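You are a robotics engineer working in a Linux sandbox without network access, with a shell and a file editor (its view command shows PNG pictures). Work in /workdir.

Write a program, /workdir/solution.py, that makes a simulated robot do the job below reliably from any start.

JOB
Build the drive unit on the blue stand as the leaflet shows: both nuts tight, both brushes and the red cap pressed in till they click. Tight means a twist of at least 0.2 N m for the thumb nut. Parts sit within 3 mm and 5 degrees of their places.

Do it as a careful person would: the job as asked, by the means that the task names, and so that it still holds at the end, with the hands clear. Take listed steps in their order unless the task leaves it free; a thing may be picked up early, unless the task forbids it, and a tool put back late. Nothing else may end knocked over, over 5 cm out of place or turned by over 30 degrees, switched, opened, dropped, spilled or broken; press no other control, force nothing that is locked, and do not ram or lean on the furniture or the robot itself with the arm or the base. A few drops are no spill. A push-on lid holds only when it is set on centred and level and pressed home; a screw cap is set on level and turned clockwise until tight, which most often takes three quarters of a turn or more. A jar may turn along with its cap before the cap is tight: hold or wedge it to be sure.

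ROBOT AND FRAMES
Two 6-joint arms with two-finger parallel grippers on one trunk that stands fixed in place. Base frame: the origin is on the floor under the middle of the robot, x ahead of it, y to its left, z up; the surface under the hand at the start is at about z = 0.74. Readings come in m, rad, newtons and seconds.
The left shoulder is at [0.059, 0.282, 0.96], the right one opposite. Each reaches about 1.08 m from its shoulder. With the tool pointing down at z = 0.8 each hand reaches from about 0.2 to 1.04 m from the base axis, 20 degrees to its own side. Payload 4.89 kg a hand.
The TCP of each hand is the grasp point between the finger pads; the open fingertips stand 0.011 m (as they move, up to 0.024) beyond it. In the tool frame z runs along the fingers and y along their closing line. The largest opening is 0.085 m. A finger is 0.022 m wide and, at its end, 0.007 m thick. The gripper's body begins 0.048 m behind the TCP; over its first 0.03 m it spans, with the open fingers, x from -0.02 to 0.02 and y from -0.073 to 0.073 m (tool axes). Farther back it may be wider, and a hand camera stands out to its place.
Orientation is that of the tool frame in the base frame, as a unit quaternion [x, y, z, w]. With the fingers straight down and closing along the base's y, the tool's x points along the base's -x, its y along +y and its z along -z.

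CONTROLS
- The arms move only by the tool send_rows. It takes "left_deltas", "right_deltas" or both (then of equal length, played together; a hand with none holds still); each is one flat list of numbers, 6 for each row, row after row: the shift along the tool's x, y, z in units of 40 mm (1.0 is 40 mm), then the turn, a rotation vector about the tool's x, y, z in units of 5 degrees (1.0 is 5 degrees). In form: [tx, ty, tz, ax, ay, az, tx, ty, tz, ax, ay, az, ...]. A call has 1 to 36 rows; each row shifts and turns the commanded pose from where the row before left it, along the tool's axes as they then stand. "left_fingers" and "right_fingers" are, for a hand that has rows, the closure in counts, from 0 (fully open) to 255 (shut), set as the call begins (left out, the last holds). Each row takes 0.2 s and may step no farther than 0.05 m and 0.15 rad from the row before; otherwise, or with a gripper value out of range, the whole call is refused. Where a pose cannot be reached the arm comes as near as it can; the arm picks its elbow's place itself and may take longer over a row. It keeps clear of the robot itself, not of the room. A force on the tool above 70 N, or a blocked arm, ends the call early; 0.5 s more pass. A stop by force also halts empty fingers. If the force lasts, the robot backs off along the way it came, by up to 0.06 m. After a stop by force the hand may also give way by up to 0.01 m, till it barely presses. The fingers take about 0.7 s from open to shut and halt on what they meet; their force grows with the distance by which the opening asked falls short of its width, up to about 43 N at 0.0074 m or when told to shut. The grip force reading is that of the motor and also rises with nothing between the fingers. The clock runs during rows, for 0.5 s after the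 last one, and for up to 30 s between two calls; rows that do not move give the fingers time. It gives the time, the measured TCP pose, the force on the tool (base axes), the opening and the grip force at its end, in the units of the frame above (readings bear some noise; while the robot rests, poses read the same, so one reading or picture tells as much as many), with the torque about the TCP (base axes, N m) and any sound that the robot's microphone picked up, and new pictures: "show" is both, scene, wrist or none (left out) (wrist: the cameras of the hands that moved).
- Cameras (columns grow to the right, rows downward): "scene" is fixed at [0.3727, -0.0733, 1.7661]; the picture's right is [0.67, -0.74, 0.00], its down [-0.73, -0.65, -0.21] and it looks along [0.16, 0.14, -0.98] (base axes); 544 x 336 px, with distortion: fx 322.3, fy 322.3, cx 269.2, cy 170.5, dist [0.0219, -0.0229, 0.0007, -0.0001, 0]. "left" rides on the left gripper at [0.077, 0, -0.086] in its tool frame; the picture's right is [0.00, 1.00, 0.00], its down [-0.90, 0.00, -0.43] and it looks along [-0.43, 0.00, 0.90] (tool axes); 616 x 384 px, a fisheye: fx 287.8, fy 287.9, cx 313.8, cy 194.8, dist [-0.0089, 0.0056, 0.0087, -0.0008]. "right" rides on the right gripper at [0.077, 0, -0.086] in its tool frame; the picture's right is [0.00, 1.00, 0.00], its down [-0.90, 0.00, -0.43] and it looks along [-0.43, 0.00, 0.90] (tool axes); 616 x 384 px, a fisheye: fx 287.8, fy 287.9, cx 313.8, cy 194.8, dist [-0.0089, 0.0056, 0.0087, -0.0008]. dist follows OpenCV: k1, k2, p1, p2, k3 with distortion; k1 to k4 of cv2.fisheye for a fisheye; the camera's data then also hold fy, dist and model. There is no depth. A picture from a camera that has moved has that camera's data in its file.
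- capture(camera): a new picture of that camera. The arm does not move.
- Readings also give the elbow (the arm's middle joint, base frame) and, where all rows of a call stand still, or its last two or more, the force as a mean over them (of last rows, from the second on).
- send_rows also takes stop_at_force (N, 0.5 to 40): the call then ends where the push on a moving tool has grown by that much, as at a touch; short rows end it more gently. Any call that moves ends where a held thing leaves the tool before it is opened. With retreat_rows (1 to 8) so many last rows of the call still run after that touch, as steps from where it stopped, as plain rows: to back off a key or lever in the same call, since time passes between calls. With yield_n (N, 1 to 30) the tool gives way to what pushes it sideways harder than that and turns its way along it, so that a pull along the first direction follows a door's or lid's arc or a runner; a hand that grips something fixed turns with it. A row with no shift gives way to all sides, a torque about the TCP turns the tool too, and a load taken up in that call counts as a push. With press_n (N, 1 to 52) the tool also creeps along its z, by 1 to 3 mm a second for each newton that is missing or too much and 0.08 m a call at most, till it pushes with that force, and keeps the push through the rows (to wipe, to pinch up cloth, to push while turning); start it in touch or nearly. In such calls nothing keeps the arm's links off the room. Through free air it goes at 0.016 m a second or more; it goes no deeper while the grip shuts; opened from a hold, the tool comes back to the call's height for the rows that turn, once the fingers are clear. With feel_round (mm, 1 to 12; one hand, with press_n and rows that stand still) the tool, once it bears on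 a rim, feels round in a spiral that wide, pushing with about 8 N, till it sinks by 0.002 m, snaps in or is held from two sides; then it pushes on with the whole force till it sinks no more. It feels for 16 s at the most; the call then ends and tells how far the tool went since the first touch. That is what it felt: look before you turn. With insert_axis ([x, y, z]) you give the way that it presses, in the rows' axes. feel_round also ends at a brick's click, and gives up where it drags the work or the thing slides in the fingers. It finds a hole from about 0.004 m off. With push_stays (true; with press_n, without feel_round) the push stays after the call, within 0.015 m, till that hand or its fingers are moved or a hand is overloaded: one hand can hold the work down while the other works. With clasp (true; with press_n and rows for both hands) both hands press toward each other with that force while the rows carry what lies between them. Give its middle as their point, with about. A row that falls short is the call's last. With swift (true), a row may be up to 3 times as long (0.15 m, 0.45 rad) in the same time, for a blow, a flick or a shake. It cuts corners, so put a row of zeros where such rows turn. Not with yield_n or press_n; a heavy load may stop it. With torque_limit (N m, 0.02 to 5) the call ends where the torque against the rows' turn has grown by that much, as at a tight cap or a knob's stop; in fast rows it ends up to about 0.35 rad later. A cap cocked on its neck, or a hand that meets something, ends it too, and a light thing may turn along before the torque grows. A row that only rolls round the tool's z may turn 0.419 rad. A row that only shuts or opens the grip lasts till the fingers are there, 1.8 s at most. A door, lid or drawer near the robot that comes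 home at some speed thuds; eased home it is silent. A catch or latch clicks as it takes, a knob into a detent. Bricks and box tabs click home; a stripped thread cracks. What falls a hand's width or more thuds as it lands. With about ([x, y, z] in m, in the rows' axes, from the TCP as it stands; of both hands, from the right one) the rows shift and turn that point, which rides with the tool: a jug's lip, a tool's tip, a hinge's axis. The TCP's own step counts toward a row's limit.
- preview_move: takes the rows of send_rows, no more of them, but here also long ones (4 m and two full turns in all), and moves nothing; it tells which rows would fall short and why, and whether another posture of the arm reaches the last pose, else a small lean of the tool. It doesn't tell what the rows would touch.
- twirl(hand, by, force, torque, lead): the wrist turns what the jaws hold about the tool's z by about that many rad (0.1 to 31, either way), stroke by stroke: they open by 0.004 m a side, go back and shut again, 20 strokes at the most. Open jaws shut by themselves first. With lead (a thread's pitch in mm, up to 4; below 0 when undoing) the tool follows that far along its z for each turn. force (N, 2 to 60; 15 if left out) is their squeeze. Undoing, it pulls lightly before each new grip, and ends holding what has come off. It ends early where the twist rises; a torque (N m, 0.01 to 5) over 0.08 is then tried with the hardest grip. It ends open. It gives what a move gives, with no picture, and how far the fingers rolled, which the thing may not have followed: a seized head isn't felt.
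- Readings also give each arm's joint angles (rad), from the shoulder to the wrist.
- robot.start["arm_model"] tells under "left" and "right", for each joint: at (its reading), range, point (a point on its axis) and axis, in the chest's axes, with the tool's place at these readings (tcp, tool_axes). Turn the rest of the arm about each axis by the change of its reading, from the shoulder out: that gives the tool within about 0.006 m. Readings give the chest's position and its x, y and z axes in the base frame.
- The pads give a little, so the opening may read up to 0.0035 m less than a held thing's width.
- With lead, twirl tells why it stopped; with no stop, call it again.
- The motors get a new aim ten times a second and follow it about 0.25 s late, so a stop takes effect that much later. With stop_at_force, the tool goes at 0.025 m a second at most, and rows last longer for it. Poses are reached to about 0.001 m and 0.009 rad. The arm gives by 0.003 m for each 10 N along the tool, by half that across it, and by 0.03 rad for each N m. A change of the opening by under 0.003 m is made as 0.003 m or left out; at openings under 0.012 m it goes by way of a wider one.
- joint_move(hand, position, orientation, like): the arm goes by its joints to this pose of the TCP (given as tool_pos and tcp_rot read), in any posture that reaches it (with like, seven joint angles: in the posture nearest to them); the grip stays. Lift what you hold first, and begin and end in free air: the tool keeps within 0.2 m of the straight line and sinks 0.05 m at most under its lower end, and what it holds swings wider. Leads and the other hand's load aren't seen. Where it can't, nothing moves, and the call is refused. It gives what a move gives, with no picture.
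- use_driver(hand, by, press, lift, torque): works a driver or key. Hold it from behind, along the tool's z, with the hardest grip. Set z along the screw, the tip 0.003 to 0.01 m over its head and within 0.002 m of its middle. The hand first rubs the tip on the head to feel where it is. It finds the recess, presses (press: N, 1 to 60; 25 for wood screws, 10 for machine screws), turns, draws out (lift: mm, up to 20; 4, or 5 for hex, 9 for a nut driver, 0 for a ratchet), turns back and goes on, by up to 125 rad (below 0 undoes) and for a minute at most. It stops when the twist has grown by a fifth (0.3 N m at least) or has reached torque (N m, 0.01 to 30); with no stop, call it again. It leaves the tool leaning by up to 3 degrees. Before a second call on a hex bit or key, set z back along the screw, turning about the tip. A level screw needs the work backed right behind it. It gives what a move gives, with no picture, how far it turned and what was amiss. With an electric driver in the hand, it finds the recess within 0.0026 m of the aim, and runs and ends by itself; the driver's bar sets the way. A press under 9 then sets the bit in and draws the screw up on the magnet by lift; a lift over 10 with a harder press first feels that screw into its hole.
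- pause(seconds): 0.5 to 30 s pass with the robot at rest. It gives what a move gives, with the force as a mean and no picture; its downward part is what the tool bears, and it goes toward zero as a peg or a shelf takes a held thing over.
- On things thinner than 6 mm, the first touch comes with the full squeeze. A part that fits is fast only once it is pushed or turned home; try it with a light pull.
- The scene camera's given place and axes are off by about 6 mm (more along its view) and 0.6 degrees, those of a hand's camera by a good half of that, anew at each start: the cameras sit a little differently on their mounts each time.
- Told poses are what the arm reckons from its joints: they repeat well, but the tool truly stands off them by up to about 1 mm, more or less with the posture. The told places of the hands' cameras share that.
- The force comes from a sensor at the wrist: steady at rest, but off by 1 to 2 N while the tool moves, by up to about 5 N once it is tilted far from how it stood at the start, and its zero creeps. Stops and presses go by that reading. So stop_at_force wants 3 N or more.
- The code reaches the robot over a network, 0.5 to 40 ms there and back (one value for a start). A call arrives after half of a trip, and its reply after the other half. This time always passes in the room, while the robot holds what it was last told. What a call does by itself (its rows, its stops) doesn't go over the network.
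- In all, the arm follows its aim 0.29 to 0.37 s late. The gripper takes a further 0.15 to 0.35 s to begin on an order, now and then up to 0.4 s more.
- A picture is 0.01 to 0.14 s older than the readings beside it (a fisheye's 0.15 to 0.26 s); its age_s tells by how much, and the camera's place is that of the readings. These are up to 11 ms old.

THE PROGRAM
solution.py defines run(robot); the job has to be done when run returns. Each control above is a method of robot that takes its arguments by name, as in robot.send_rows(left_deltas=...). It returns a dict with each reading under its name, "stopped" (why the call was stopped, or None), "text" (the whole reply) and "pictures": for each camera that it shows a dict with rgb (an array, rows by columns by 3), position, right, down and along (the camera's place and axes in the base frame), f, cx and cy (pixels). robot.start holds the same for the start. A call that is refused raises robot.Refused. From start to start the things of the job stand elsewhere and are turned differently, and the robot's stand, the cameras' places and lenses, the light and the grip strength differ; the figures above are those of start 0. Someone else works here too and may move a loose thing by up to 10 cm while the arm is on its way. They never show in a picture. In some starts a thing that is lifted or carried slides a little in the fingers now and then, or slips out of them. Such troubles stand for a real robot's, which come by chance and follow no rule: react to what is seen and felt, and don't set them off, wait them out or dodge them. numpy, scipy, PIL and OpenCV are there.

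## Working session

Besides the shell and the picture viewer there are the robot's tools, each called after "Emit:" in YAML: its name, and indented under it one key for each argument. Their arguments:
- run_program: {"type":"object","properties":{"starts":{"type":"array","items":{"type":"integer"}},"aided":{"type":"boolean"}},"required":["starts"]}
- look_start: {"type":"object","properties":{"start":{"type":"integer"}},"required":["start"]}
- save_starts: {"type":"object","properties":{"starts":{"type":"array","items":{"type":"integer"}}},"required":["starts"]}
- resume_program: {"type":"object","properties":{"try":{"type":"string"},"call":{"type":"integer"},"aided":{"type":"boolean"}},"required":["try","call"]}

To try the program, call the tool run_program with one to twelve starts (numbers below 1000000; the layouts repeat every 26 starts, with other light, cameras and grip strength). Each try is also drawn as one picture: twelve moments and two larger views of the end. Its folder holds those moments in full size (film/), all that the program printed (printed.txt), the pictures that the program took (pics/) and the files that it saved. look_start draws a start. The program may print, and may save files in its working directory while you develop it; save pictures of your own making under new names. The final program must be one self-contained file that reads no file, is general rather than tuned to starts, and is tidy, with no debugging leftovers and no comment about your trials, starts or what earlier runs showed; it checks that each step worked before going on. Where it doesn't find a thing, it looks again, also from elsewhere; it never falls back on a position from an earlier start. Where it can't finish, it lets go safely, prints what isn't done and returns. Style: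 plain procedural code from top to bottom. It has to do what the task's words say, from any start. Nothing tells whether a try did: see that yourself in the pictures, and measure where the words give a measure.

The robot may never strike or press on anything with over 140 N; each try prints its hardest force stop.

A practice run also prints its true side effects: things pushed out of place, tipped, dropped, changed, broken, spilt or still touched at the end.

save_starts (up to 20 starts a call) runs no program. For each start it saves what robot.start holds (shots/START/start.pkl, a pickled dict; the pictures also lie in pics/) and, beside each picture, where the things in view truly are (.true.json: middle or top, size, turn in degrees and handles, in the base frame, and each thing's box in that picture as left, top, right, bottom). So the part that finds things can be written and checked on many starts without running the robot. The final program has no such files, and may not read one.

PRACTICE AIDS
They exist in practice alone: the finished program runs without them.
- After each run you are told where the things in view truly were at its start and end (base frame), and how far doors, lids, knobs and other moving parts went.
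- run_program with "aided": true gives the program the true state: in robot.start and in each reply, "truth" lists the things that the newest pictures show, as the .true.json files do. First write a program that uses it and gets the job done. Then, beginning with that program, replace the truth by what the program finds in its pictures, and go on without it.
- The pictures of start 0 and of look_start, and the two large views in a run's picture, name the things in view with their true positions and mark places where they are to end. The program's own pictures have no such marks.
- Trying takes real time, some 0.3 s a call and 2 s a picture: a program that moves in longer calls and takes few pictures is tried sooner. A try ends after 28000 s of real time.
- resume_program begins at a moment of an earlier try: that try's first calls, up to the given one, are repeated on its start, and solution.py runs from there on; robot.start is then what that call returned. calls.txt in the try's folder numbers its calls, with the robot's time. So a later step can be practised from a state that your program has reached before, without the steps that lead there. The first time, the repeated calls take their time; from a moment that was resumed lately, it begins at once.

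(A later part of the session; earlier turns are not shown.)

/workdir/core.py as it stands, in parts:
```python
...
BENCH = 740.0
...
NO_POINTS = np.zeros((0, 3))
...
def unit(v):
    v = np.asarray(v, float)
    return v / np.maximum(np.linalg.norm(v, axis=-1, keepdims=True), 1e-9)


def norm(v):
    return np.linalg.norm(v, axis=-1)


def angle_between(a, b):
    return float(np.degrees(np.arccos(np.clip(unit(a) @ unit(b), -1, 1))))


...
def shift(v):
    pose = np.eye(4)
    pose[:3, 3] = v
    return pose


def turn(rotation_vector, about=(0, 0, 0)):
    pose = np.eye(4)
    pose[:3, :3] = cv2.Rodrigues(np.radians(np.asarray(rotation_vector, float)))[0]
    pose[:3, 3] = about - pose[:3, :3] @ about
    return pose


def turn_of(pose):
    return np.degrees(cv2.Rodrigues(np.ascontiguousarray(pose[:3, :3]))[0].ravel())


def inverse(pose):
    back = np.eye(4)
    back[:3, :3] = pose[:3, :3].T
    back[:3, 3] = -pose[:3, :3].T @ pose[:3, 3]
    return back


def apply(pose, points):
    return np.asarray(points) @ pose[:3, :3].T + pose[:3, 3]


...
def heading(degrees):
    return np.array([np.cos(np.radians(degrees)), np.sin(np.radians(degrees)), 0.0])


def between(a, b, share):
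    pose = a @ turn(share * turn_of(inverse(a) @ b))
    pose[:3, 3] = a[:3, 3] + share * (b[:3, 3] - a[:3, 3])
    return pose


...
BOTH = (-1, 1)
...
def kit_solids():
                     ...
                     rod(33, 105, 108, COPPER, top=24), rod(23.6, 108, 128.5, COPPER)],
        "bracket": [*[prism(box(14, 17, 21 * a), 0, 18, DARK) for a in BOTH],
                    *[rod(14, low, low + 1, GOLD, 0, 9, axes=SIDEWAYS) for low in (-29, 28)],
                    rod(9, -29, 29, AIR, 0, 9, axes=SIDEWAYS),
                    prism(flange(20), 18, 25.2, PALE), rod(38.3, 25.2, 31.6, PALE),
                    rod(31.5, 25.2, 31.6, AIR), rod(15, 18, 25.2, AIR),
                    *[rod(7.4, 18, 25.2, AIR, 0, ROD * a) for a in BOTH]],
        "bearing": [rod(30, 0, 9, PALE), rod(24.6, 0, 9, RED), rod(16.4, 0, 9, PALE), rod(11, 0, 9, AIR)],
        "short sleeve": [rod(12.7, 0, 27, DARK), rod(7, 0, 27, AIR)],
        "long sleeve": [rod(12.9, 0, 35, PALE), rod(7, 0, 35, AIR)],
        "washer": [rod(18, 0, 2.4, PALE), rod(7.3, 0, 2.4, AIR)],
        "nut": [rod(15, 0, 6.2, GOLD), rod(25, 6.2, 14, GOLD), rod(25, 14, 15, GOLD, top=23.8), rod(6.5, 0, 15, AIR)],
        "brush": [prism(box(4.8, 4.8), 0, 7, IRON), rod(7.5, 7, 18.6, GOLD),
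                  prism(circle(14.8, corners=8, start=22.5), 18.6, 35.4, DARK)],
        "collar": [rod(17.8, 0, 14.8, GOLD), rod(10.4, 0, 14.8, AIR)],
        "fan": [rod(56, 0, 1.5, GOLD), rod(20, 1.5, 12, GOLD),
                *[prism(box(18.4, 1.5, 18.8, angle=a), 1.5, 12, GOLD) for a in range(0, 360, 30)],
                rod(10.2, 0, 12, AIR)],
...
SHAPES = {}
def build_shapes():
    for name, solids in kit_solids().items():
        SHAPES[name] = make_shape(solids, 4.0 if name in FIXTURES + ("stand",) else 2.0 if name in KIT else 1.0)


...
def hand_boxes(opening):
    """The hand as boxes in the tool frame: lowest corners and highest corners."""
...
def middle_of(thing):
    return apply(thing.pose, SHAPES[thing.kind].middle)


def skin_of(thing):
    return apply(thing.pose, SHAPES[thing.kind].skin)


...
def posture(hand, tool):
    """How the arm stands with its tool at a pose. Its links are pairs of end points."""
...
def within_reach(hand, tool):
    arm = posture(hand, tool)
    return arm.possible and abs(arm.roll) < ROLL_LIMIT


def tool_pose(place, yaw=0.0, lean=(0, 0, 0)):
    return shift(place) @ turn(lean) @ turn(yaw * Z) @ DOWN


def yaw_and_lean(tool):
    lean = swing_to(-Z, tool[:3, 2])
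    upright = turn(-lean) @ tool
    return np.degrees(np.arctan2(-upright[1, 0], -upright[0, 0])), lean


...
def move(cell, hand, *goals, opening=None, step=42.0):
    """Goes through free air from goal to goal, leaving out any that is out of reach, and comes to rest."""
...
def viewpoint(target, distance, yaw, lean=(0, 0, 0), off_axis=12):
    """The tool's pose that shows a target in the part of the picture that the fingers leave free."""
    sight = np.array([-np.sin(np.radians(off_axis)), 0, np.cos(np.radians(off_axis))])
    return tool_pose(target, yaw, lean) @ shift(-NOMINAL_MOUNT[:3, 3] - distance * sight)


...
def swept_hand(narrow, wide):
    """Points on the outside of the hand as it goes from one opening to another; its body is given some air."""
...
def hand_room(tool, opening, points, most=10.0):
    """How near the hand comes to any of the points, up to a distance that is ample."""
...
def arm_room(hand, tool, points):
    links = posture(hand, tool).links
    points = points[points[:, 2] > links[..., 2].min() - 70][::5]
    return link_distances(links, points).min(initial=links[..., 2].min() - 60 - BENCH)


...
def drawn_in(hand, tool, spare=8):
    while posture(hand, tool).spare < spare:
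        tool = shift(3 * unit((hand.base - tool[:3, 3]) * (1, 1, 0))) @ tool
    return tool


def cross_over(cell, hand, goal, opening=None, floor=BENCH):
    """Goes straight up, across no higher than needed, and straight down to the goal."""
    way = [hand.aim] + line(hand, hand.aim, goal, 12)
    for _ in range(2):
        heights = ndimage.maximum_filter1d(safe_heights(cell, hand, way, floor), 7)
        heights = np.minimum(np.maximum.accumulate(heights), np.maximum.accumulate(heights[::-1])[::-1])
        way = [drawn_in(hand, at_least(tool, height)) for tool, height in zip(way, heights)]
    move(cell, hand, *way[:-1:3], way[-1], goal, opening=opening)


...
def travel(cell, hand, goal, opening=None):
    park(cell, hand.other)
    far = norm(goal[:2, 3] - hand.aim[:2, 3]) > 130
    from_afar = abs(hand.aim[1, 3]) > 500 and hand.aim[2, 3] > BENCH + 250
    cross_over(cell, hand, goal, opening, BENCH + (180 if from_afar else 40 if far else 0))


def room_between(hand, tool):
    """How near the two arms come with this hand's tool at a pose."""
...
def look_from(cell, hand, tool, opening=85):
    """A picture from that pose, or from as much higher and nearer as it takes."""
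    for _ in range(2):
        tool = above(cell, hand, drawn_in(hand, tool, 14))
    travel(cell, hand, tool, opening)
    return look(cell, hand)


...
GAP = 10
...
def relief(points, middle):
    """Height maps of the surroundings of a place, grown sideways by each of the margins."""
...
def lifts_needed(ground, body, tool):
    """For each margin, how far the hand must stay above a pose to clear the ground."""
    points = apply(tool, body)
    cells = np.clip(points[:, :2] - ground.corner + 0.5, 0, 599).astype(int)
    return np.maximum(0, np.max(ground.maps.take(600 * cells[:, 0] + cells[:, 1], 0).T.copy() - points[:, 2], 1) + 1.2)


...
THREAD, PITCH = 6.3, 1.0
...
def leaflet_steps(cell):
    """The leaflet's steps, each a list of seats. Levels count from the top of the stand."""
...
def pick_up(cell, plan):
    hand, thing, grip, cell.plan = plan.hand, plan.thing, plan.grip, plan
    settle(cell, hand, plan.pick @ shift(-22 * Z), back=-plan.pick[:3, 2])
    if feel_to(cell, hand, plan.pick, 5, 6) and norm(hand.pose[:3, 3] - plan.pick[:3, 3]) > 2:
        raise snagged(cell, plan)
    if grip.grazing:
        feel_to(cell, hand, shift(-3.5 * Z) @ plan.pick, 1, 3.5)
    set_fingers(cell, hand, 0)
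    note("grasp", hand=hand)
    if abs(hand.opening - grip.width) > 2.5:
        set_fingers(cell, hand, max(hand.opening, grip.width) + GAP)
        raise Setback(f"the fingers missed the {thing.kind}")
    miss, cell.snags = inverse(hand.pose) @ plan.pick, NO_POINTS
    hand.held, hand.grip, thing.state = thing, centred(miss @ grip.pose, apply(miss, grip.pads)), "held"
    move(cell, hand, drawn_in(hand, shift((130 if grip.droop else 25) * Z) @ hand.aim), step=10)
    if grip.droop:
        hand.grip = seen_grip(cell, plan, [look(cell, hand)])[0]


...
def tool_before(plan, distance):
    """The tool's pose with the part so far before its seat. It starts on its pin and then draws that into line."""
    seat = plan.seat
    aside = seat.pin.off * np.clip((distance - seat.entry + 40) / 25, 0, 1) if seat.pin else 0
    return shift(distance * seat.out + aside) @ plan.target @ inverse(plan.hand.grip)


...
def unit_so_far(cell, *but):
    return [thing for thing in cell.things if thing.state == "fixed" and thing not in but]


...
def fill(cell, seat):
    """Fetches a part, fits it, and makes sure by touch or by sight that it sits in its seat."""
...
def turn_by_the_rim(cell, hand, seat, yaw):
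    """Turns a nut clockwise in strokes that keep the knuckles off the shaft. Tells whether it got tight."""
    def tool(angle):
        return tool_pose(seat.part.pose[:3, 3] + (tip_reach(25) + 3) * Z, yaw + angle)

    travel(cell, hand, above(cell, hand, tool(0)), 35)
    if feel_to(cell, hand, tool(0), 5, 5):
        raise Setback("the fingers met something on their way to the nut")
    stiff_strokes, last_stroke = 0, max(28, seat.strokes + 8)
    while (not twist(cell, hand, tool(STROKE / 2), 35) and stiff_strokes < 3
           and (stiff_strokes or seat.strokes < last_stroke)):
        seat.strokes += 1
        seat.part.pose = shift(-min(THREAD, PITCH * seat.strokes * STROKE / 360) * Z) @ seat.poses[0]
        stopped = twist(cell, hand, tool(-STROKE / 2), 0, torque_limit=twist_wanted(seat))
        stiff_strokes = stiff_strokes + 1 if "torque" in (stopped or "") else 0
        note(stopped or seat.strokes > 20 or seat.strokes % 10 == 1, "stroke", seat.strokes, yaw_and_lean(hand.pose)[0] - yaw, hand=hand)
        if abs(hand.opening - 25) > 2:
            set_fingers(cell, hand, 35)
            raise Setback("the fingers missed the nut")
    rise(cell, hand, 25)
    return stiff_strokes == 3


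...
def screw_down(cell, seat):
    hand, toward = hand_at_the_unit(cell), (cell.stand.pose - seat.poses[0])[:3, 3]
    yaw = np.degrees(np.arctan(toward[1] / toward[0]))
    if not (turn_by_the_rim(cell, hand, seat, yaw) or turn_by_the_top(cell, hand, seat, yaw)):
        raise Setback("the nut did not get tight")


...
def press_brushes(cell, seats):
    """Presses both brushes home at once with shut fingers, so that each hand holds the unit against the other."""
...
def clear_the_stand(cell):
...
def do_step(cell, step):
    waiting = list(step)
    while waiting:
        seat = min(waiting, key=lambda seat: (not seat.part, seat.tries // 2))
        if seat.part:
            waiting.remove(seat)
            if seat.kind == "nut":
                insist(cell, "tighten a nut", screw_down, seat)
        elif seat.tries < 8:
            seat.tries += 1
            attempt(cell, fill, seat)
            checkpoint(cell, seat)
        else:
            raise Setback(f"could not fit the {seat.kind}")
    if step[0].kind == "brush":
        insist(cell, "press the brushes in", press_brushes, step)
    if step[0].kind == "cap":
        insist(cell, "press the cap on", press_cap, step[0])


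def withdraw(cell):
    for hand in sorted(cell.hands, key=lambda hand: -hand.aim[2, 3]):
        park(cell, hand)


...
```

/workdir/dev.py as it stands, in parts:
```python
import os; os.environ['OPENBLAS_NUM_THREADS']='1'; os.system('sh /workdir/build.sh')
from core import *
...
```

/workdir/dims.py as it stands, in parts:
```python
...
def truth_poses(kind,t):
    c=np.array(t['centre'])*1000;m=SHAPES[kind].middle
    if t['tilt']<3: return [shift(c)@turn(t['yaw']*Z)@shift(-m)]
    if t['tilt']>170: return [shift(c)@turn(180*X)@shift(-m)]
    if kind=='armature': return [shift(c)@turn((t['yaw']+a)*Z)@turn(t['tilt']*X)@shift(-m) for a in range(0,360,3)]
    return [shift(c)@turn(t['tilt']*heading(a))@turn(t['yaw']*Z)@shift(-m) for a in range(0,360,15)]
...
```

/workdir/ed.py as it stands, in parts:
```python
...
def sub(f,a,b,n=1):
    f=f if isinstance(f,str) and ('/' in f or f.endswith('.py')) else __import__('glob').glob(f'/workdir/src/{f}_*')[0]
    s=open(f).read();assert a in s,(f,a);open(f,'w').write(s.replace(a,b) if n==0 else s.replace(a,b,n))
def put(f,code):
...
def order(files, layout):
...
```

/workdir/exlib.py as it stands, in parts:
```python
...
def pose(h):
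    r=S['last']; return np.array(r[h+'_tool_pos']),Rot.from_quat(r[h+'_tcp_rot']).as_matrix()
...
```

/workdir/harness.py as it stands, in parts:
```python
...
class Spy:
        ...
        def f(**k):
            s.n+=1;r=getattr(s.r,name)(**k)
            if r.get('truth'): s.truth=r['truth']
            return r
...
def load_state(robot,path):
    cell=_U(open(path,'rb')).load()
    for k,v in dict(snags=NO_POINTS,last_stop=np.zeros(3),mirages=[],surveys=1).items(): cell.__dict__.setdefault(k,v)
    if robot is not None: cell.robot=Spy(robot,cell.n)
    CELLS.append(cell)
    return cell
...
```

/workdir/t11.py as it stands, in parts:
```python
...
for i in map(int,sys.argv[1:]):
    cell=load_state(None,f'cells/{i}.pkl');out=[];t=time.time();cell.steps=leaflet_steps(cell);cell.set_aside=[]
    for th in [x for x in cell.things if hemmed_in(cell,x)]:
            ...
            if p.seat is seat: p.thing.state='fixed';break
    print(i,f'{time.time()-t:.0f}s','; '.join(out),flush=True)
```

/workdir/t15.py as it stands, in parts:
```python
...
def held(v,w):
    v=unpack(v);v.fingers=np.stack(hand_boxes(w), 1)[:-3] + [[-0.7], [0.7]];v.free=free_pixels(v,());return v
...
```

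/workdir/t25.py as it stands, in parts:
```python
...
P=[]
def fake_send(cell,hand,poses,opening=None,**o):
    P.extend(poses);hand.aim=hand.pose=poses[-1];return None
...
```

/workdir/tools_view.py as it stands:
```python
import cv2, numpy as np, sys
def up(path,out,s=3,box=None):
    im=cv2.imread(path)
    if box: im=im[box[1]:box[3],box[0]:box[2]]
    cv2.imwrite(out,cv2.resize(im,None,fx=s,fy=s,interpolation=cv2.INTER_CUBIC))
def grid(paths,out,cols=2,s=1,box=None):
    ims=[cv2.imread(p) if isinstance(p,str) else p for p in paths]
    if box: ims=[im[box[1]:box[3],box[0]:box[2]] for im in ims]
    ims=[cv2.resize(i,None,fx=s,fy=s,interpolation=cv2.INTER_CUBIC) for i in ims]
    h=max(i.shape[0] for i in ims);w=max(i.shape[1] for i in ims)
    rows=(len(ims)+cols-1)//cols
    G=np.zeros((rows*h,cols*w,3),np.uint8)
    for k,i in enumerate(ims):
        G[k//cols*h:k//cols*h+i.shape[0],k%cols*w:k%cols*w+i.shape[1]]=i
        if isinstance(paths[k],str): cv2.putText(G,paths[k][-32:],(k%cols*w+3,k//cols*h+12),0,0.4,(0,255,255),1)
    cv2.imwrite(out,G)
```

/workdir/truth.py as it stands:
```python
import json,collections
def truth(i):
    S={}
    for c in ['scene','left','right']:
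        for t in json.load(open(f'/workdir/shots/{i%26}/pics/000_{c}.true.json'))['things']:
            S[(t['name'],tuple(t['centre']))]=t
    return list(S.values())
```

View /workdir/view/a.png

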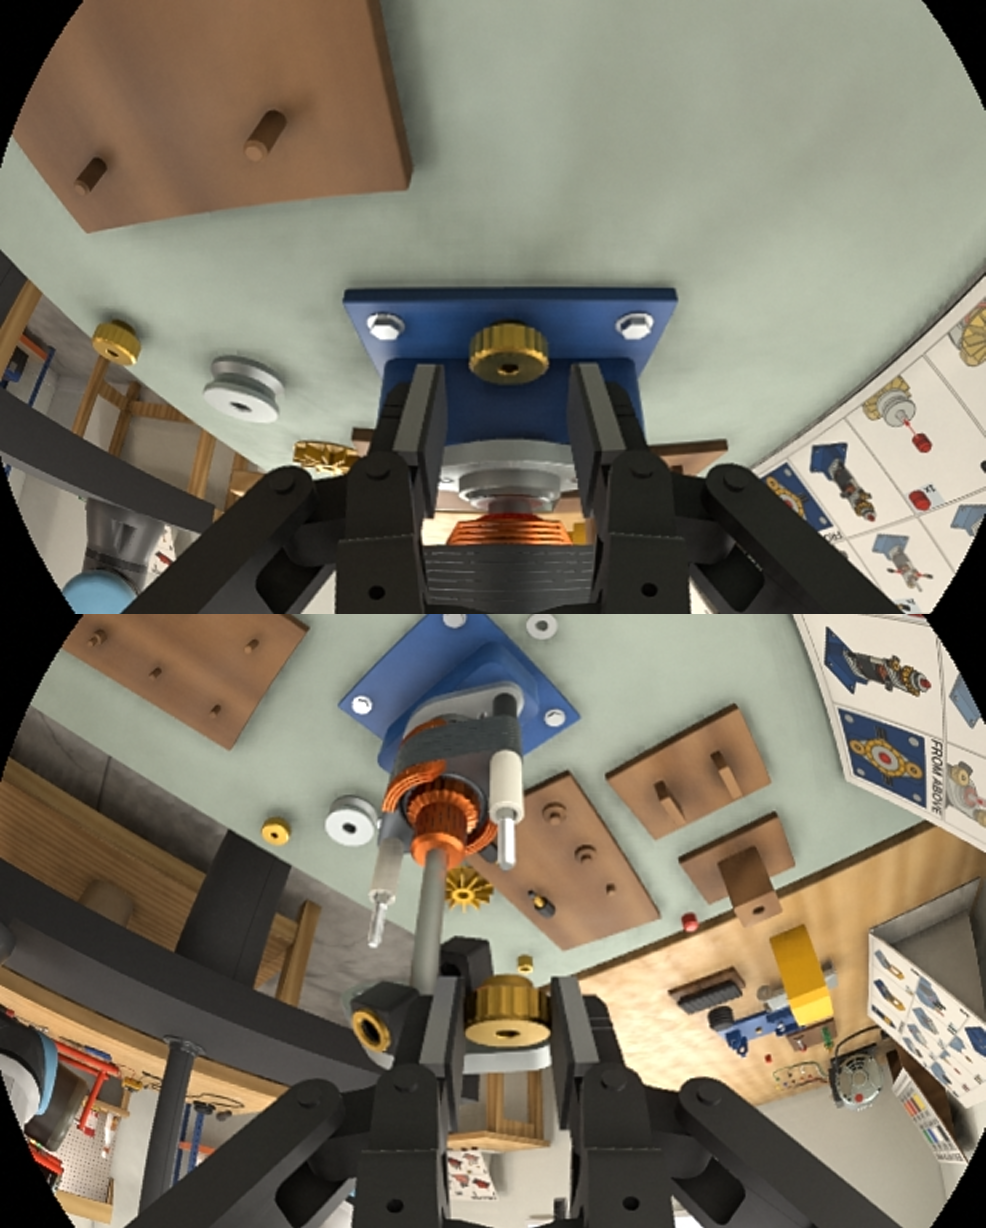

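```bash
cd /workdir && python3 - <<'E'
from ed import *
put(80,'''
def way_up(cell, plan):
    """The first step of a lift: a little up, and far enough outward to go on up without catching the unit."""
    hand, middle = plan.hand, cell.stand.pose[:3, 3]
    ground = relief(np.vstack([skin_of(thing) for thing in unit_so_far(cell)]), middle)
    body = np.vstack([swept_hand(plan.grip.width, plan.grip.width), apply(hand.grip, SHAPES[plan.thing.kind].skin)])
    outward = unit((middle_of(plan.thing) - middle) * (1, 1, 0))
    tools = [shift(25 * Z + distance * outward) @ hand.aim for distance in range(0, 45, 3)]
    return drawn_in(hand, min(tools, key=lambda tool: lifts_needed(ground, body, tool)[-1]))
''')
sub(80,'''    move(cell, hand, drawn_in(hand, shift((130 if grip.droop else 25) * Z) @ hand.aim), step=10)
    if grip.droop:
''','''    lifted = way_up(cell, plan)
    move(cell, hand, lifted, drawn_in(hand, shift((105 if grip.droop else 0) * Z) @ lifted), step=10)
    if grip.droop:
''')
order([65,80,85],{65:'obstacles unit_so_far box_points hand_points swept_hand hand_room link_distances arm_room height_map map_cells safe_heights at_least above drawn_in cross_over rise park travel room_between',
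 80:'straight feel_to seen_again near_alike neighbours_nudged look_closely snagged centred way_up pick_up',
 85:'way_left tool_before over_its_seat bring aim_by_bracket approach advance aim_again give_way wiggle back_out insert let_go set_down views_of_seat seen_in_seat stuck_height take_again count_as_fitted fetch fill'})
E
cat dims.py | head -30; cat build.sh mk.sh
cat > t26.py <<'E'
"kinematic dry run: logs near misses of hand / held part on fast moves.  t26.py LAYOUT[:seed] ..."
from dims import *
import sys, inspect
build_shapes()
M=sys.modules[move.__module__];G=M.__dict__
G['note']=G['checkpoint']=lambda *a,**k:None
NEAR={}
def where():
    names=[f.function for f in inspect.stack(0)[2:9]]
    names=[n for n in names if n not in('move','cross_over','fake_send','send','attempt','do_step','fill','fetch','insist','<genexpr>','<listcomp>','<module>','dry')]
    return '<'.join(names[:2])
def check(cell,hand,a,poses,slow):
    tag=where();things=[t for t in cell.things if t.state!='held']
    sets={'unit':np.vstack([skin_of(t) for t in things if t.state=='fixed']),'loose':np.vstack([NO_POINTS]+[skin_of(t) for t in things if t.state=='loose']),'clutter':cell.clutter}
    trees={k:cKDTree(v) for k,v in sets.items() if len(v)} if hand.held else {}
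    for b in poses:
        n=int(norm((b-a)[:3,3])/6+norm(turn_of(inverse(a)@b))/2.5)
        for s in range(1,n+1):
            t=between(a,b,s/n)
            for k,P in sets.items():
                Q=P[norm(P-t[:3,3])<230]
                r=hand_room(t,hand.opening,Q,8) if len(Q) else 8
                if len(P): r=min(r,max(0,arm_room(hand,t,P)+5))
                key=(cell.now,tag,k,'hand')
                if r<NEAR.get(key,(8,))[0]: NEAR[key]=(r,t[:3,3].round())
                if hand.held and k in trees:
                    r=trees[k].query(apply(t@hand.grip,SHAPES[hand.held.kind].skin[:1500]),distance_upper_bound=8)[0].min()
                    key=(cell.now,tag,k,'part')
                    if r<NEAR.get(key,(8,))[0]: NEAR[key]=(r,t[:3,3].round())
            if s==n:
                r=room_between(hand,t)/4;key=(cell.now,tag,'arms','hand')
                if r<NEAR.get(key,(8,))[0]: NEAR[key]=(r,t[:3,3].round())
                if not within_reach(hand,t): NEAR[(cell.now,tag,'REACH','hand')]=(0,t[:3,3].round())
        a=b
def fake_send(cell,hand,poses,opening=None,**o):
    if opening is not None: hand.opening=opening if opening else (cell.plan.grip.width if where().find('pick_up')>=0 else 25 if 'rim' in where() else 0)
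    if not o and 'twist' not in where(): check(cell,hand,hand.aim,poses,False)
    hand.aim=hand.pose=poses[-1];return 'torque' if 'torque_limit' in o else None
def fake_closely(cell,plan,leeway=1):
    hand,thing=plan.hand,plan.thing;cell.now=thing.kind
    over=viewpoint(middle_of(thing),180,yaw_and_lean(plan.pick)[0])
    for side in BOTH: look_from(cell,hand,over@shift(70*side*Y),plan.grip.width+GAP)
    travel(cell,hand,plan.pick@shift(-28*Z));return True
def fake_grip(cell,plan,views,height_known=False):
    g=plan.grip;d=np.sign(g.pitch)*min(g.droop*norm(plan.thing.pose[:2,2]),max(0,abs(g.pitch)-25))*DROOP
    return turn(d*Y,g.pads)@g.pose,0,True
def fake_advance(cell,plan,entry,end,force=0):
    plan.hand.aim=plan.hand.pose=tool_before(plan,max(end,0));return end<0
def fake_push(cell,goals):
    for h,g in zip(cell.hands,goals): h.aim=h.pose=g
    cell.reply['stopped']='x'
G.update(send=fake_send,look=lambda c,h:None,look_closely=fake_closely,seen_grip=fake_grip,check_grip=lambda *a,**k:0,sight_pins=lambda *a:None,stuck_height=lambda *a:0,advance=fake_advance,aim_by_bracket=lambda *a:None,push_from_both_sides=fake_push,clicks=lambda c:2,press_cap=lambda *a:None,still_held=lambda *a:None)
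def scatter(cell,thing,rng):
    "drop the part somewhere near the unit"
    sh=SHAPES[thing.kind];others=[t for t in cell.things if t is not thing]
    tilts={'armature':[90],'brush':[90],'shield':[0],'field':[0],'bracket':[0,180],'nut':[0,180],'fan':[0,180],'cap':[0,90],'collar':[0,90],'short sleeve':[0,90],'long sleeve':[90]}.get(thing.kind,[0])
    for _ in range(400):
        way=turn(rng.uniform(0,360)*Z)@turn(rng.choice(tilts)*X)@shift(-sh.middle)
        place=cell.stand.pose[:3,3]+heading(rng.uniform(0,360))*rng.uniform(25,60+sh.radius)
        P=apply(shift(place)@way,sh.skin);P[:,2]-=P[:,2].min()
        O=np.vstack([skin_of(t) for t in others]+[cell.clutter]);O=O[O[:,2]<BENCH+12+P[:,2].max()]
        under=O[cKDTree(P[:,:2]).query(O[:,:2])[0]<2.5];h=under[:,2].max(initial=BENCH)
        if h<BENCH+10 and (h==BENCH or norm(under[:,:2]-place[:2]).min()<5):
            thing.pose=shift((h-apply(shift(place)@way,sh.corners)[:,2].min())*Z)@shift(place)@way;return
def dry(arg):
    global DROOP
    i,_,seed=arg.partition(':');NEAR.clear();t=time.time();rng=np.random.default_rng(int(seed or 0)+1000*int(i));DROOP=int(seed or 0)%2
    cell=load_state(None,f'cells/{i}.pkl');cell.steps=leaflet_steps(cell);cell.set_aside=[];cell.reply=dict(stopped=None,text='');cell.now='';out=[]
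    for h in cell.hands: h.aim=h.pose=tool_pose(h.base+(330,110*h.side,70))
    try: clear_the_stand(cell)
    except Setback as e: out.append(f'CLEAR FAILED {e}')
    for step in cell.steps:
        for seat in step:
            parts=[x for x in cell.things if x.kind==seat.kind and x.state=='loose']
            if seed: scatter(cell,parts[0],rng);parts[0].score=2
            try:
                fill(cell,seat)
                if seat.kind=='nut': screw_down(cell,seat);seat.part.pose=shift(-THREAD*Z)@seat.poses[0]
            except Setback as e:
                th=next(x for x in parts if x.state!='fixed')
                out.append(f'FAIL {seat.kind} at {(middle_of(th)-cell.stand.pose[:3,3]).round()} tilt {angle_between(th.pose[:3,2],Z):.0f}: {e}');th.pose=seat.poses[0];th.state='fixed';seat.part=th
                for h in cell.hands: h.held=None
        if seat.kind=='brush': cell.now='press';press_brushes(cell,step);cell.reply['stopped']=None
    cell.now='end';withdraw(cell)
    for (kind,tag,k,what),(r,p) in NEAR.items():
        if r<(4 if k=='unit' else 1) and not tag.startswith('settle') and not(tag.startswith('rise<let_go') and r>0.9): out.append(f'{kind} {tag} {what}-{k} {r:.1f} at {(p-cell.stand.pose[:3,3]).round()}')
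    print(arg,f'{time.time()-t:.0f}s','; '.join(out),flush=True)
for a in sys.argv[1:]: dry(a)
E
time python3 t26.py 21
```

```text
from dev import *
import json
kit_solids=lambda v:core.kit_solids()
PAR=json.load(open('/workdir/par.json')) if os.path.exists('/workdir/par.json') else {}
def solids(kind,P):
    return kit_solids(lambda k,d:P.get(k,d))[kind]
DEF={}
kit_solids(lambda k,d:DEF.setdefault(k,d))
def shape_jac(kind,keys):
    sp=4.0 if kind=='stand' else 2.0
    b=SHAPES[kind]=make_shape(solids(kind,PAR),sp)
    feat=lambda s:np.c_[s.points,6*s.faces[0],6*s.faces[1]]
    D=[]
    for k in keys:
        s=make_shape(solids(kind,{**PAR,k:PAR.get(k,DEF[k])+0.05}),sp)
        _,j=cKDTree(feat(s)).query(feat(b));d=s.points[j]-b.points
        d-=b.tangents*np.sum(d*b.tangents,1,keepdims=True);d[norm(d)>0.11]=0;D.append(d/0.05)
    return b,np.array(D)
def save(): json.dump({k:round(float(v),2) for k,v in PAR.items()},open('/workdir/par.json','w'))
def all_shapes():
    for k in kit_solids(lambda k,d:d): SHAPES[k]=make_shape(solids(k,PAR),4.0 if k in FIXTURES+('stand',) else 2.0)
np.set_printoptions(precision=2,suppress=True,linewidth=200)
def unpack(d):
    v=Record(**{"fingers":None,**d});v.image=v.image.astype(np.float32);return v
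def close_sets():
    I=[]
    for i in (7,15,20,2):
        for t,V,TT in pickle.load(open(f'/workdir/runs/010_start{i}/D.pkl','rb'))['parts']:
            I.append((i,NAME.get(t['name'],t['name']),t,V))
    return I
cat /workdir/src/[0-9]*.py > /workdir/core.py
cd /workdir; sh build.sh; cat core.py harness.py ${1:-body.py} > solution.py; python3 -m py_compile solution.pyTraceback (most recent call last):
  File "/workdir/t26.py", line 88, in <module>
    for a in sys.argv[1:]: dry(a)
                           ~~~^^^
  File "/workdir/t26.py", line 77, in dry
    fill(cell,seat)
    ~~~~^^^^^^^^^^^
  File "/workdir/core.py", line 2016, in fill
    approach(cell, plan)
    ~~~~~~~~^^^^^^^^^^^^
  File "/workdir/core.py", line 1851, in approach
    note("before", offs(plan))
                   ^^^^
NameError: name 'offs' is not defined

real	0m12.162s
user	0m12.054s
sys	0m0.093s
```

```bash
cd /workdir && sed -i "s/^G\['note'\]=G\['checkpoint'\]=/G['offs']=G['note']=G['checkpoint']=/" t26.py && (python3 t26.py 21 & sleep 2; python3 t26.py 21:1; wait)
```

```text
21 89s 
21:1 170s FAIL washer at [25. -8.  2.] tilt 0: there is no way to take hold of the washer; FAIL brush at [ 11. -50.  12.] tilt 90: there is no way to take hold of the brush; shield travel<look_from hand-REACH 0.0 at [168.  53. 216.]; short sleeve travel<look_from hand-REACH 0.0 at [ 94.   6. 202.]; bracket travel<fake_closely hand-loose 0.3 at [ 62. 369.  76.]; bracket rise<let_go hand-loose 0.0 at [ 32. 379.  56.]; bracket travel<fake_closely hand-REACH 0.0 at [ 62. 369. 101.]
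```

```bash
cd /workdir && python3 - <<'E'
from ed import *
sub('t26.py',"    trees={","    sets={k:v[np.argsort(v[:,2])] for k,v in sets.items()};zs={k:v[:,2].copy() for k,v in sets.items()};corners=np.vstack([list(itertools.product(*zip(l,h))) for l,h in zip(*hand_boxes(hand.opening))])\n    trees={")
sub('t26.py',"""                Q=P[norm(P-t[:3,3])<230]
""","""                Q=P[np.searchsorted(zs[k],low-8):];Q=Q[norm(Q-t[:3,3])<230];P=P[np.searchsorted(zs[k],alow):]
""")
sub('t26.py',"            t=between(a,b,s/n)\n","            t=between(a,b,s/n);low=apply(t,corners)[:,2].min();alow=posture(hand,t).links[...,2].min()-70\n")
sub('t26.py',"cKDTree(v) for","cKDTree(v,balanced_tree=False,compact_nodes=False) for")
sub('t26.py',"            if s==n:\n                r=room_between(hand,t)/4;","            if s==n:\n                r=room_between(hand,t)/4 if hand.side*t[1,3]<-100 or abs(hand.other.pose[1,3])<500 else 9;")
sub('t26.py',"if h<BENCH+10 and","if h<BENCH+10 and not (abs(place-cell.stand.pose[:3,3])[:2]<(55,58)).all()&(h==BENCH) and")
E
cat > par26.sh <<'E'
cd /workdir; sh build.sh; printf '%s\n' "$@" | xargs -P2 -n3 sh -c 'sleep $(($$ % 3)); python3 t26.py "$@" 2>&1' _ | sort -s -n
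E
sed -i "s#; os.system('sh /workdir/build.sh')##" dev.py; time sh par26.sh $(seq 0 11)
```

```text
0 38s 
1 45s 
2 56s armature park<travel hand-REACH 0.0 at [ 90. 229. 218.]
3 67s 
4 59s 
5 30s 
6 65s cap travel<look_from hand-REACH 0.0 at [ 255. -327.  216.]
7 92s brush travel<bring hand-REACH 0.0 at [-10.  64. 249.]
8 64s armature pick_up part-loose 0.4 at [ 73. -91.  50.]; short sleeve travel<bring hand-REACH 0.0 at [ 43.   2. 221.]; short sleeve rise<let_go hand-REACH 0.0 at [ 48.  -0. 204.]; bearing travel<bring hand-REACH 0.0 at [ -2.  -2. 266.]
9 35s 
10 36s short sleeve travel<look_from hand-REACH 0.0 at [-259.  325.  104.]; short sleeve travel<fake_closely hand-REACH 0.0 at [-215.  242.   52.]
11 71s 
real	6m7.322s
user	11m4.381s
sys	0m0.587s
```

```bash
cd /workdir; sed -i "s/if not within_reach(hand,t): NEAR/if posture(hand,t).spare<4 or abs(posture(hand,t).roll)>176: NEAR/" t26.py; time sh par26.sh $(seq 12 20) 22 23 24 25
```

```text
Still running in the background as job /tmp/bash_jobs.1000/5996732b6789 (pid 9760).
```

```bash
cd /workdir && time sh par26.sh 0:1 1:2 2:3 3:4 8:5 10:6 
```

```text
Still running in the background as job /tmp/bash_jobs.1000/3f817819a424 (pid 9796).
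```

```bash
cat /tmp/bash_jobs.1000/5996732b6789/stdout; sleep 30; cat /tmp/bash_jobs.1000/3f817819a424/stdout; ps aux | grep t26 | head
```

```text
12 98s armature pick_up<clear_the_stand part-unit 2.9 at [ -1. -59.  50.]; nut travel<fake_closely hand-unit 0.0 at [-66. 338.  93.]; nut pick_up hand-unit 0.0 at [-76. 355.  34.]; nut travel<set_down hand-unit 0.0 at [-76. 355.  59.]; nut rise<let_go hand-unit 0.0 at [  6. 352.  31.]
13 125s 
14 61s 
15 55s 
16 87s 
17 102s 
18 88s 
19 80s nut pick_up<clear_the_stand part-unit 3.8 at [-39.  51.  42.]
20 83s 
22 124s 
23 129s 
24 174s 
25 120s 
agent     9802  0.0  0.0   3528  2408 ?        S    00:57   0:00 xargs -P2 -n3 sh -c sleep $(($$ % 3)); python3 t26.py "$@" 2>&1 _
agent     9804  0.0  0.1   5260  4112 ?        S    00:57   0:00 sh -c sleep $(($$ % 3)); python3 t26.py "$@" 2>&1 _ 0:1 1:2 2:3
agent     9966  0.0  0.0   4320  2620 ?        S    01:08   0:00 grep t26
```

```bash
sleep 60; cat /tmp/bash_jobs.1000/3f817819a424/stdout; kill -INT 9808; sleep 3; cat /tmp/bash_jobs.1000/3f817819a424/stdout | cut -c1-900
```

```text
0:1 298s FAIL bearing at [-29.  -0.   5.] tilt 0: there is no way to take hold of the bearing; FAIL bracket at [12. 90. 16.] tilt 180: there is no way to take hold of the bracket; FAIL washer at [26.  6.  2.] tilt 0: there is no way to take hold of the washer; FAIL washer at [-20.  34.   6.] tilt 0: there is no way to take hold of the washer; FAIL brush at [-22.  38.  12.] tilt 90: there is no way to take hold of the brush; FAIL collar at [33. 41. 15.] tilt 90: there is no way to take hold of the collar
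1:2 241s FAIL bearing at [27. -2.  5.] tilt 0: there is no way to take hold of the bearing; FAIL bracket at [ 87. -18.  16.] tilt 180: there is no way to take hold of the bracket; FAIL nut at [-29.  -6.   8.] tilt 0: there is no way to take hold of the nut; FAIL brush at [ -4. -47.  12.] tilt 90: there is no way to take hold of the brush
2:3 172s FAIL bracket at [39. 89. 16.] tilt 180: there is no way to take hold of the bracket; FAIL washer at [-13.  38.   6.] tilt 0: there is no way to take hold of the washer; FAIL brush at [ 0. 40. 12.] tilt 90: there is no way to take hold of the brush; FAIL brush at [ -5. -41.  12.] tilt 90: there is no way to take hold of the brush; FAIL collar at [-6. 37. 14.] tilt 90: there is no way to take hold of the collar; FAIL cap at [18. 35. 13.] tilt 0: there is no way to take hold of the cap; nut travel<fake_closely hand-REACH 0.0 at [101. -26.  46.]
3:4 284s FAIL long sleeve at [  1. -47.  12.] tilt 90: there is no way to take hold of the long sleeve; FAIL washer at [-11. -35.   6.] tilt 0: there is no way to take hold of the washer; FAIL brush at [-32. -41.  13.] tilt 90: there is no way to take hold of the brush; FAIL brush at [ 39. -50.  13.] tilt 90: there is no way to take hold of the brush; FAIL collar at [-4. 43. 12.] tilt 0: there is no way to take hold of the collar; FAIL cap at [37.  0.  9.] tilt 90: there is no way to take hold of the cap; field travel<fake_closely hand-unit 3.7 at [91.  6. 59.]
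8:5 162s FAIL short sleeve at [  3. -31.  19.] tilt 0: there is no way to take hold of the short sleeve; FAIL washer at [ 19. -41.   6.] tilt 0: there is no way to take hold of the washer; FAIL nut at [-23. -37.  13.] tilt 180: there is no way to take hold of the nut; FAIL brush at [-43. -56.  13.] tilt 90: there is no way to take hold of the brush; FAIL brush at [28. 44. 12.] tilt 90: there is no way to take hold of the brush; FAIL cap at [31.  4.  9.] tilt 90: there is no way to take hold of the cap; field travel<fake_closely hand-unit 2.9 at [-104.   -4.  118.]; field pick_up part-loose 0.2 at [-113.   -4.   58.]; field travel<bring part-loose 0.5 at [-122.   -4.   78.]
10:6 207s FAIL short sleeve at [-28.   7.  14.] tilt 0: there is no way to take hold of the short sleeve; FAIL bracket at [15. 90. 16.] tilt 180: there is no way to take hold of the bracket; FAIL bearing at [29. -3.  5.] tilt 0: there is no way to take hold of the bearing; FAIL collar at [-5. 41. 13.] tilt 0: there is no way to take hold of the collar
0:1 298s FAIL bearing at [-29.  -0.   5.] tilt 0: there is no way to take hold of the bearing; FAIL bracket at [12. 90. 16.] tilt 180: there is no way to take hold of the bracket; FAIL washer at [26.  6.  2.] tilt 0: there is no way to take hold of the washer; FAIL washer at [-20.  34.   6.] tilt 0: there is no way to take hold of the washer; FAIL brush at [-22.  38.  12.] tilt 90: there is no way to take hold of the brush; FAIL collar at [33. 41. 15.] tilt 90: there is no way to take hold of the collar
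1:2 241s FAIL bearing at [27. -2.  5.] tilt 0: there is no way to take hold of the bearing; FAIL bracket at [ 87. -18.  16.] tilt 180: there is no way to take hold of the bracket; FAIL nut at [-29.  -6.   8.] tilt 0: there is no way to take hold of the nut; FAIL brush at [ -4. -47.  12.] tilt 90: there is no way to take hold of the brush
2:3 172s FAIL bracket at [39. 89. 16.] tilt 180: there is no way to take hold of the bracket; FAIL washer at [-13.  38.   6.] tilt 0: there is no way to take hold of the washer; FAIL brush at [ 0. 40. 12.] tilt 90: there is no way to take hold of the brush; FAIL brush at [ -5. -41.  12.] tilt 90: there is no way to take hold of the brush; FAIL collar at [-6. 37. 14.] tilt 90: there is no way to take hold of the collar; FAIL cap at [18. 35. 13.] tilt 0: there is no way to take hold of the cap; nut travel<fake_closely hand-REACH 0.0 at [101. -26.  46.]
3:4 284s FAIL long sleeve at [  1. -47.  12.] tilt 90: there is no way to take hold of the long sleeve; FAIL washer at [-11. -35.   6.] tilt 0: there is no way to take hold of the washer; FAIL brush at [-32. -41.  13.] tilt 90: there is no way to take hold of the brush; FAIL brush at [ 39. -50.  13.] tilt 90: there is no way to take hold of the brush; FAIL collar at [-4. 43. 12.] tilt 0: there is no way to take hold of the collar; FAIL cap at [37.  0.  9.] tilt 90: there is no way to take hold of the cap; field travel<fake_closely hand-unit 3.7 at [91.  6. 59.]
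8:5 162s FAIL short sleeve at [  3. -31.  19.] tilt 0: there is no way to take hold of the short sleeve; FAIL washer at [ 19. -41.   6.] tilt 0: there is no way to take hold of the washer; FAIL nut at [-23. -37.  13.] tilt 180: there is no way to take hold of the nut; FAIL brush at [-43. -56.  13.] tilt 90: there is no way to take hold of the brush; FAIL brush at [28. 44. 12.] tilt 90: there is no way to take hold of the brush; FAIL cap at [31.  4.  9.] tilt 90: there is no way to take hold of the cap; field travel<fake_closely hand-unit 2.9 at [-104.   -4.  118.]; field pick_up part-loose 0.2 at [-113.   -4.   58.]; field travel<bring part-loose 0.5 at [-122.   -4.   78.]
10:6 207s FAIL short sleeve at [-28.   7.  14.] tilt 0: there is no way to take hold of the short sleeve; FAIL bracket at [15. 90. 16.] tilt 180: there is no way to take hold of the bracket; FAIL bearing at [29. -3.  5.] tilt 0: there is no way to take hold of the bearing; FAIL collar at [-5. 41. 13.] tilt 0: there is no way to take hold of the collarbash: kill: (9808) - No such process
```

```bash
cd /workdir && cat body.py; cat chaos.py | head -60; cat t22.py; cp -r src src_034
```

```text
_mc=make_cell
def make_cell(robot):
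    cell=_mc(Spy(robot));CELLS.append(cell);return cell
_mc=make_cell
def make_cell(robot):
    cell=_mc(Spy(robot));CELLS.append(cell);return cell
RNG=np.random.default_rng(START+1000);FUSE=[None];P_DROP=0.45;DROPPED=set()
_send=send
def send(cell,hand,poses,opening=None,**o):
    if hand.held and FUSE[0] is not None and not o:
        n=int(FUSE[0]/0.2)
        if n<len(poses)-1:
            FUSE[0]=None;st=_send(cell,hand,poses[:n],opening) if n>0 else None
            if st: return st
            _send(cell,hand,poses[max(n,0):max(n,0)+3],hand.opening+8);_send(cell,hand,[hand.aim],0)
            print('CHAOS drop',hand.held.kind,(hand.pose[:3,3]-cell.stand.pose[:3,3]).round())
            return 'the held thing left the tool (chaos)'
        FUSE[0]-=0.2*len(poses)+0.5
    return _send(cell,hand,poses,opening,**o)
_pu=pick_up
def pick_up(cell,plan):
    FUSE[0]=RNG.uniform(0.6,4.2) if RNG.random()<P_DROP and id(plan.seat) not in DROPPED and plan.seat.entry else None
    DROPPED.add(id(plan.seat));_pu(cell,plan)
_sr=search_round
def search_round(cell,kind,place):
    r=_sr(cell,kind,place)
    print('   truth',kind,[((np.array(t['centre'])*1000).round(),t['tilt']) for t in cell.robot.truth or [] if kind_of(t['name'])==kind]);return r
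_ds=do_step
def do_step(cell,step):
    try: _ds(cell,step)
    except Setback as e:
        print('STEP FAILED',e)
        if cell.steps.index(step)<5: raise
SCREW=set()
_sd=screw_down;NUTS=[]
def screw_down(cell,seat):
    if not NUTS and START in SCREW: NUTS.append(1);_sd(cell,seat)
from dims import *
import sys
build_shapes();rng=np.random.default_rng(1)
CASES={'shield':[(101.6,90)],'field':[(90,59),(90,90),(180,0)],'bracket':[(180,0),(90,62),(100,90),(22,0),(165,0)],'bearing':[(90,0)],'washer':[(0,0),(90,0)],'nut':[(180,0),(50,0),(90,0)],'brush':[(90,0),(180,0)],'fan':[(180,0),(90,0)],'pulley':[(90,0)],'cap':[(90,0),(180,0)],'collar':[(90,0)],'long sleeve':[(90,0)]}
for kind in sys.argv[1:] or CASES:
  for tilt,spin in CASES[kind]:
    out=[];t=time.time()
    for trial in range(3):
        cell=load_state(None,f'cells/{(0,1,20)[trial]}.pkl');cell.steps=leaflet_steps(cell);cell.set_aside=[]
        for seat in sum(cell.steps,[]):
            th=[t for t in cell.things if t.kind==seat.kind and t.state=='loose'][0]
            if seat.kind==kind: break
            th.pose=seat.poses[0];th.state='fixed'
        place=bench_seat(cell,th,0).poses[0][:3,3];way=turn((rng.uniform(0,120)+120*trial)*Z)@turn(tilt*X)@turn(spin*Z)@shift(-SHAPES[kind].middle)
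        th.pose=shift((*place[:2],BENCH-apply(way,SHAPES[kind].corners)[:,2].min()))@way;s=''
        for n in range(4):
            try: p=next_move(cell,th,seat)
            except Setback: s+='FAIL';break
            if p.thing is not th: s+='OTHER';break
            s+=f"p{p.grip.pitch}/{angle_between(p.pick[:3,2],-Z):.0f}/{angle_between((p.target@inverse(p.grip.pose))[:3,2],-Z):.0f}"+(' OK' if p.seat is seat else f'>t{angle_between(p.target[:3,2],Z):.0f} ')
            th.pose=p.target;cell.set_aside.append(th)
            if p.seat is seat: break
        out.append(s)
    print(kind,tilt,spin,' | '.join(out),f'{time.time()-t:.0f}s',flush=True)
```

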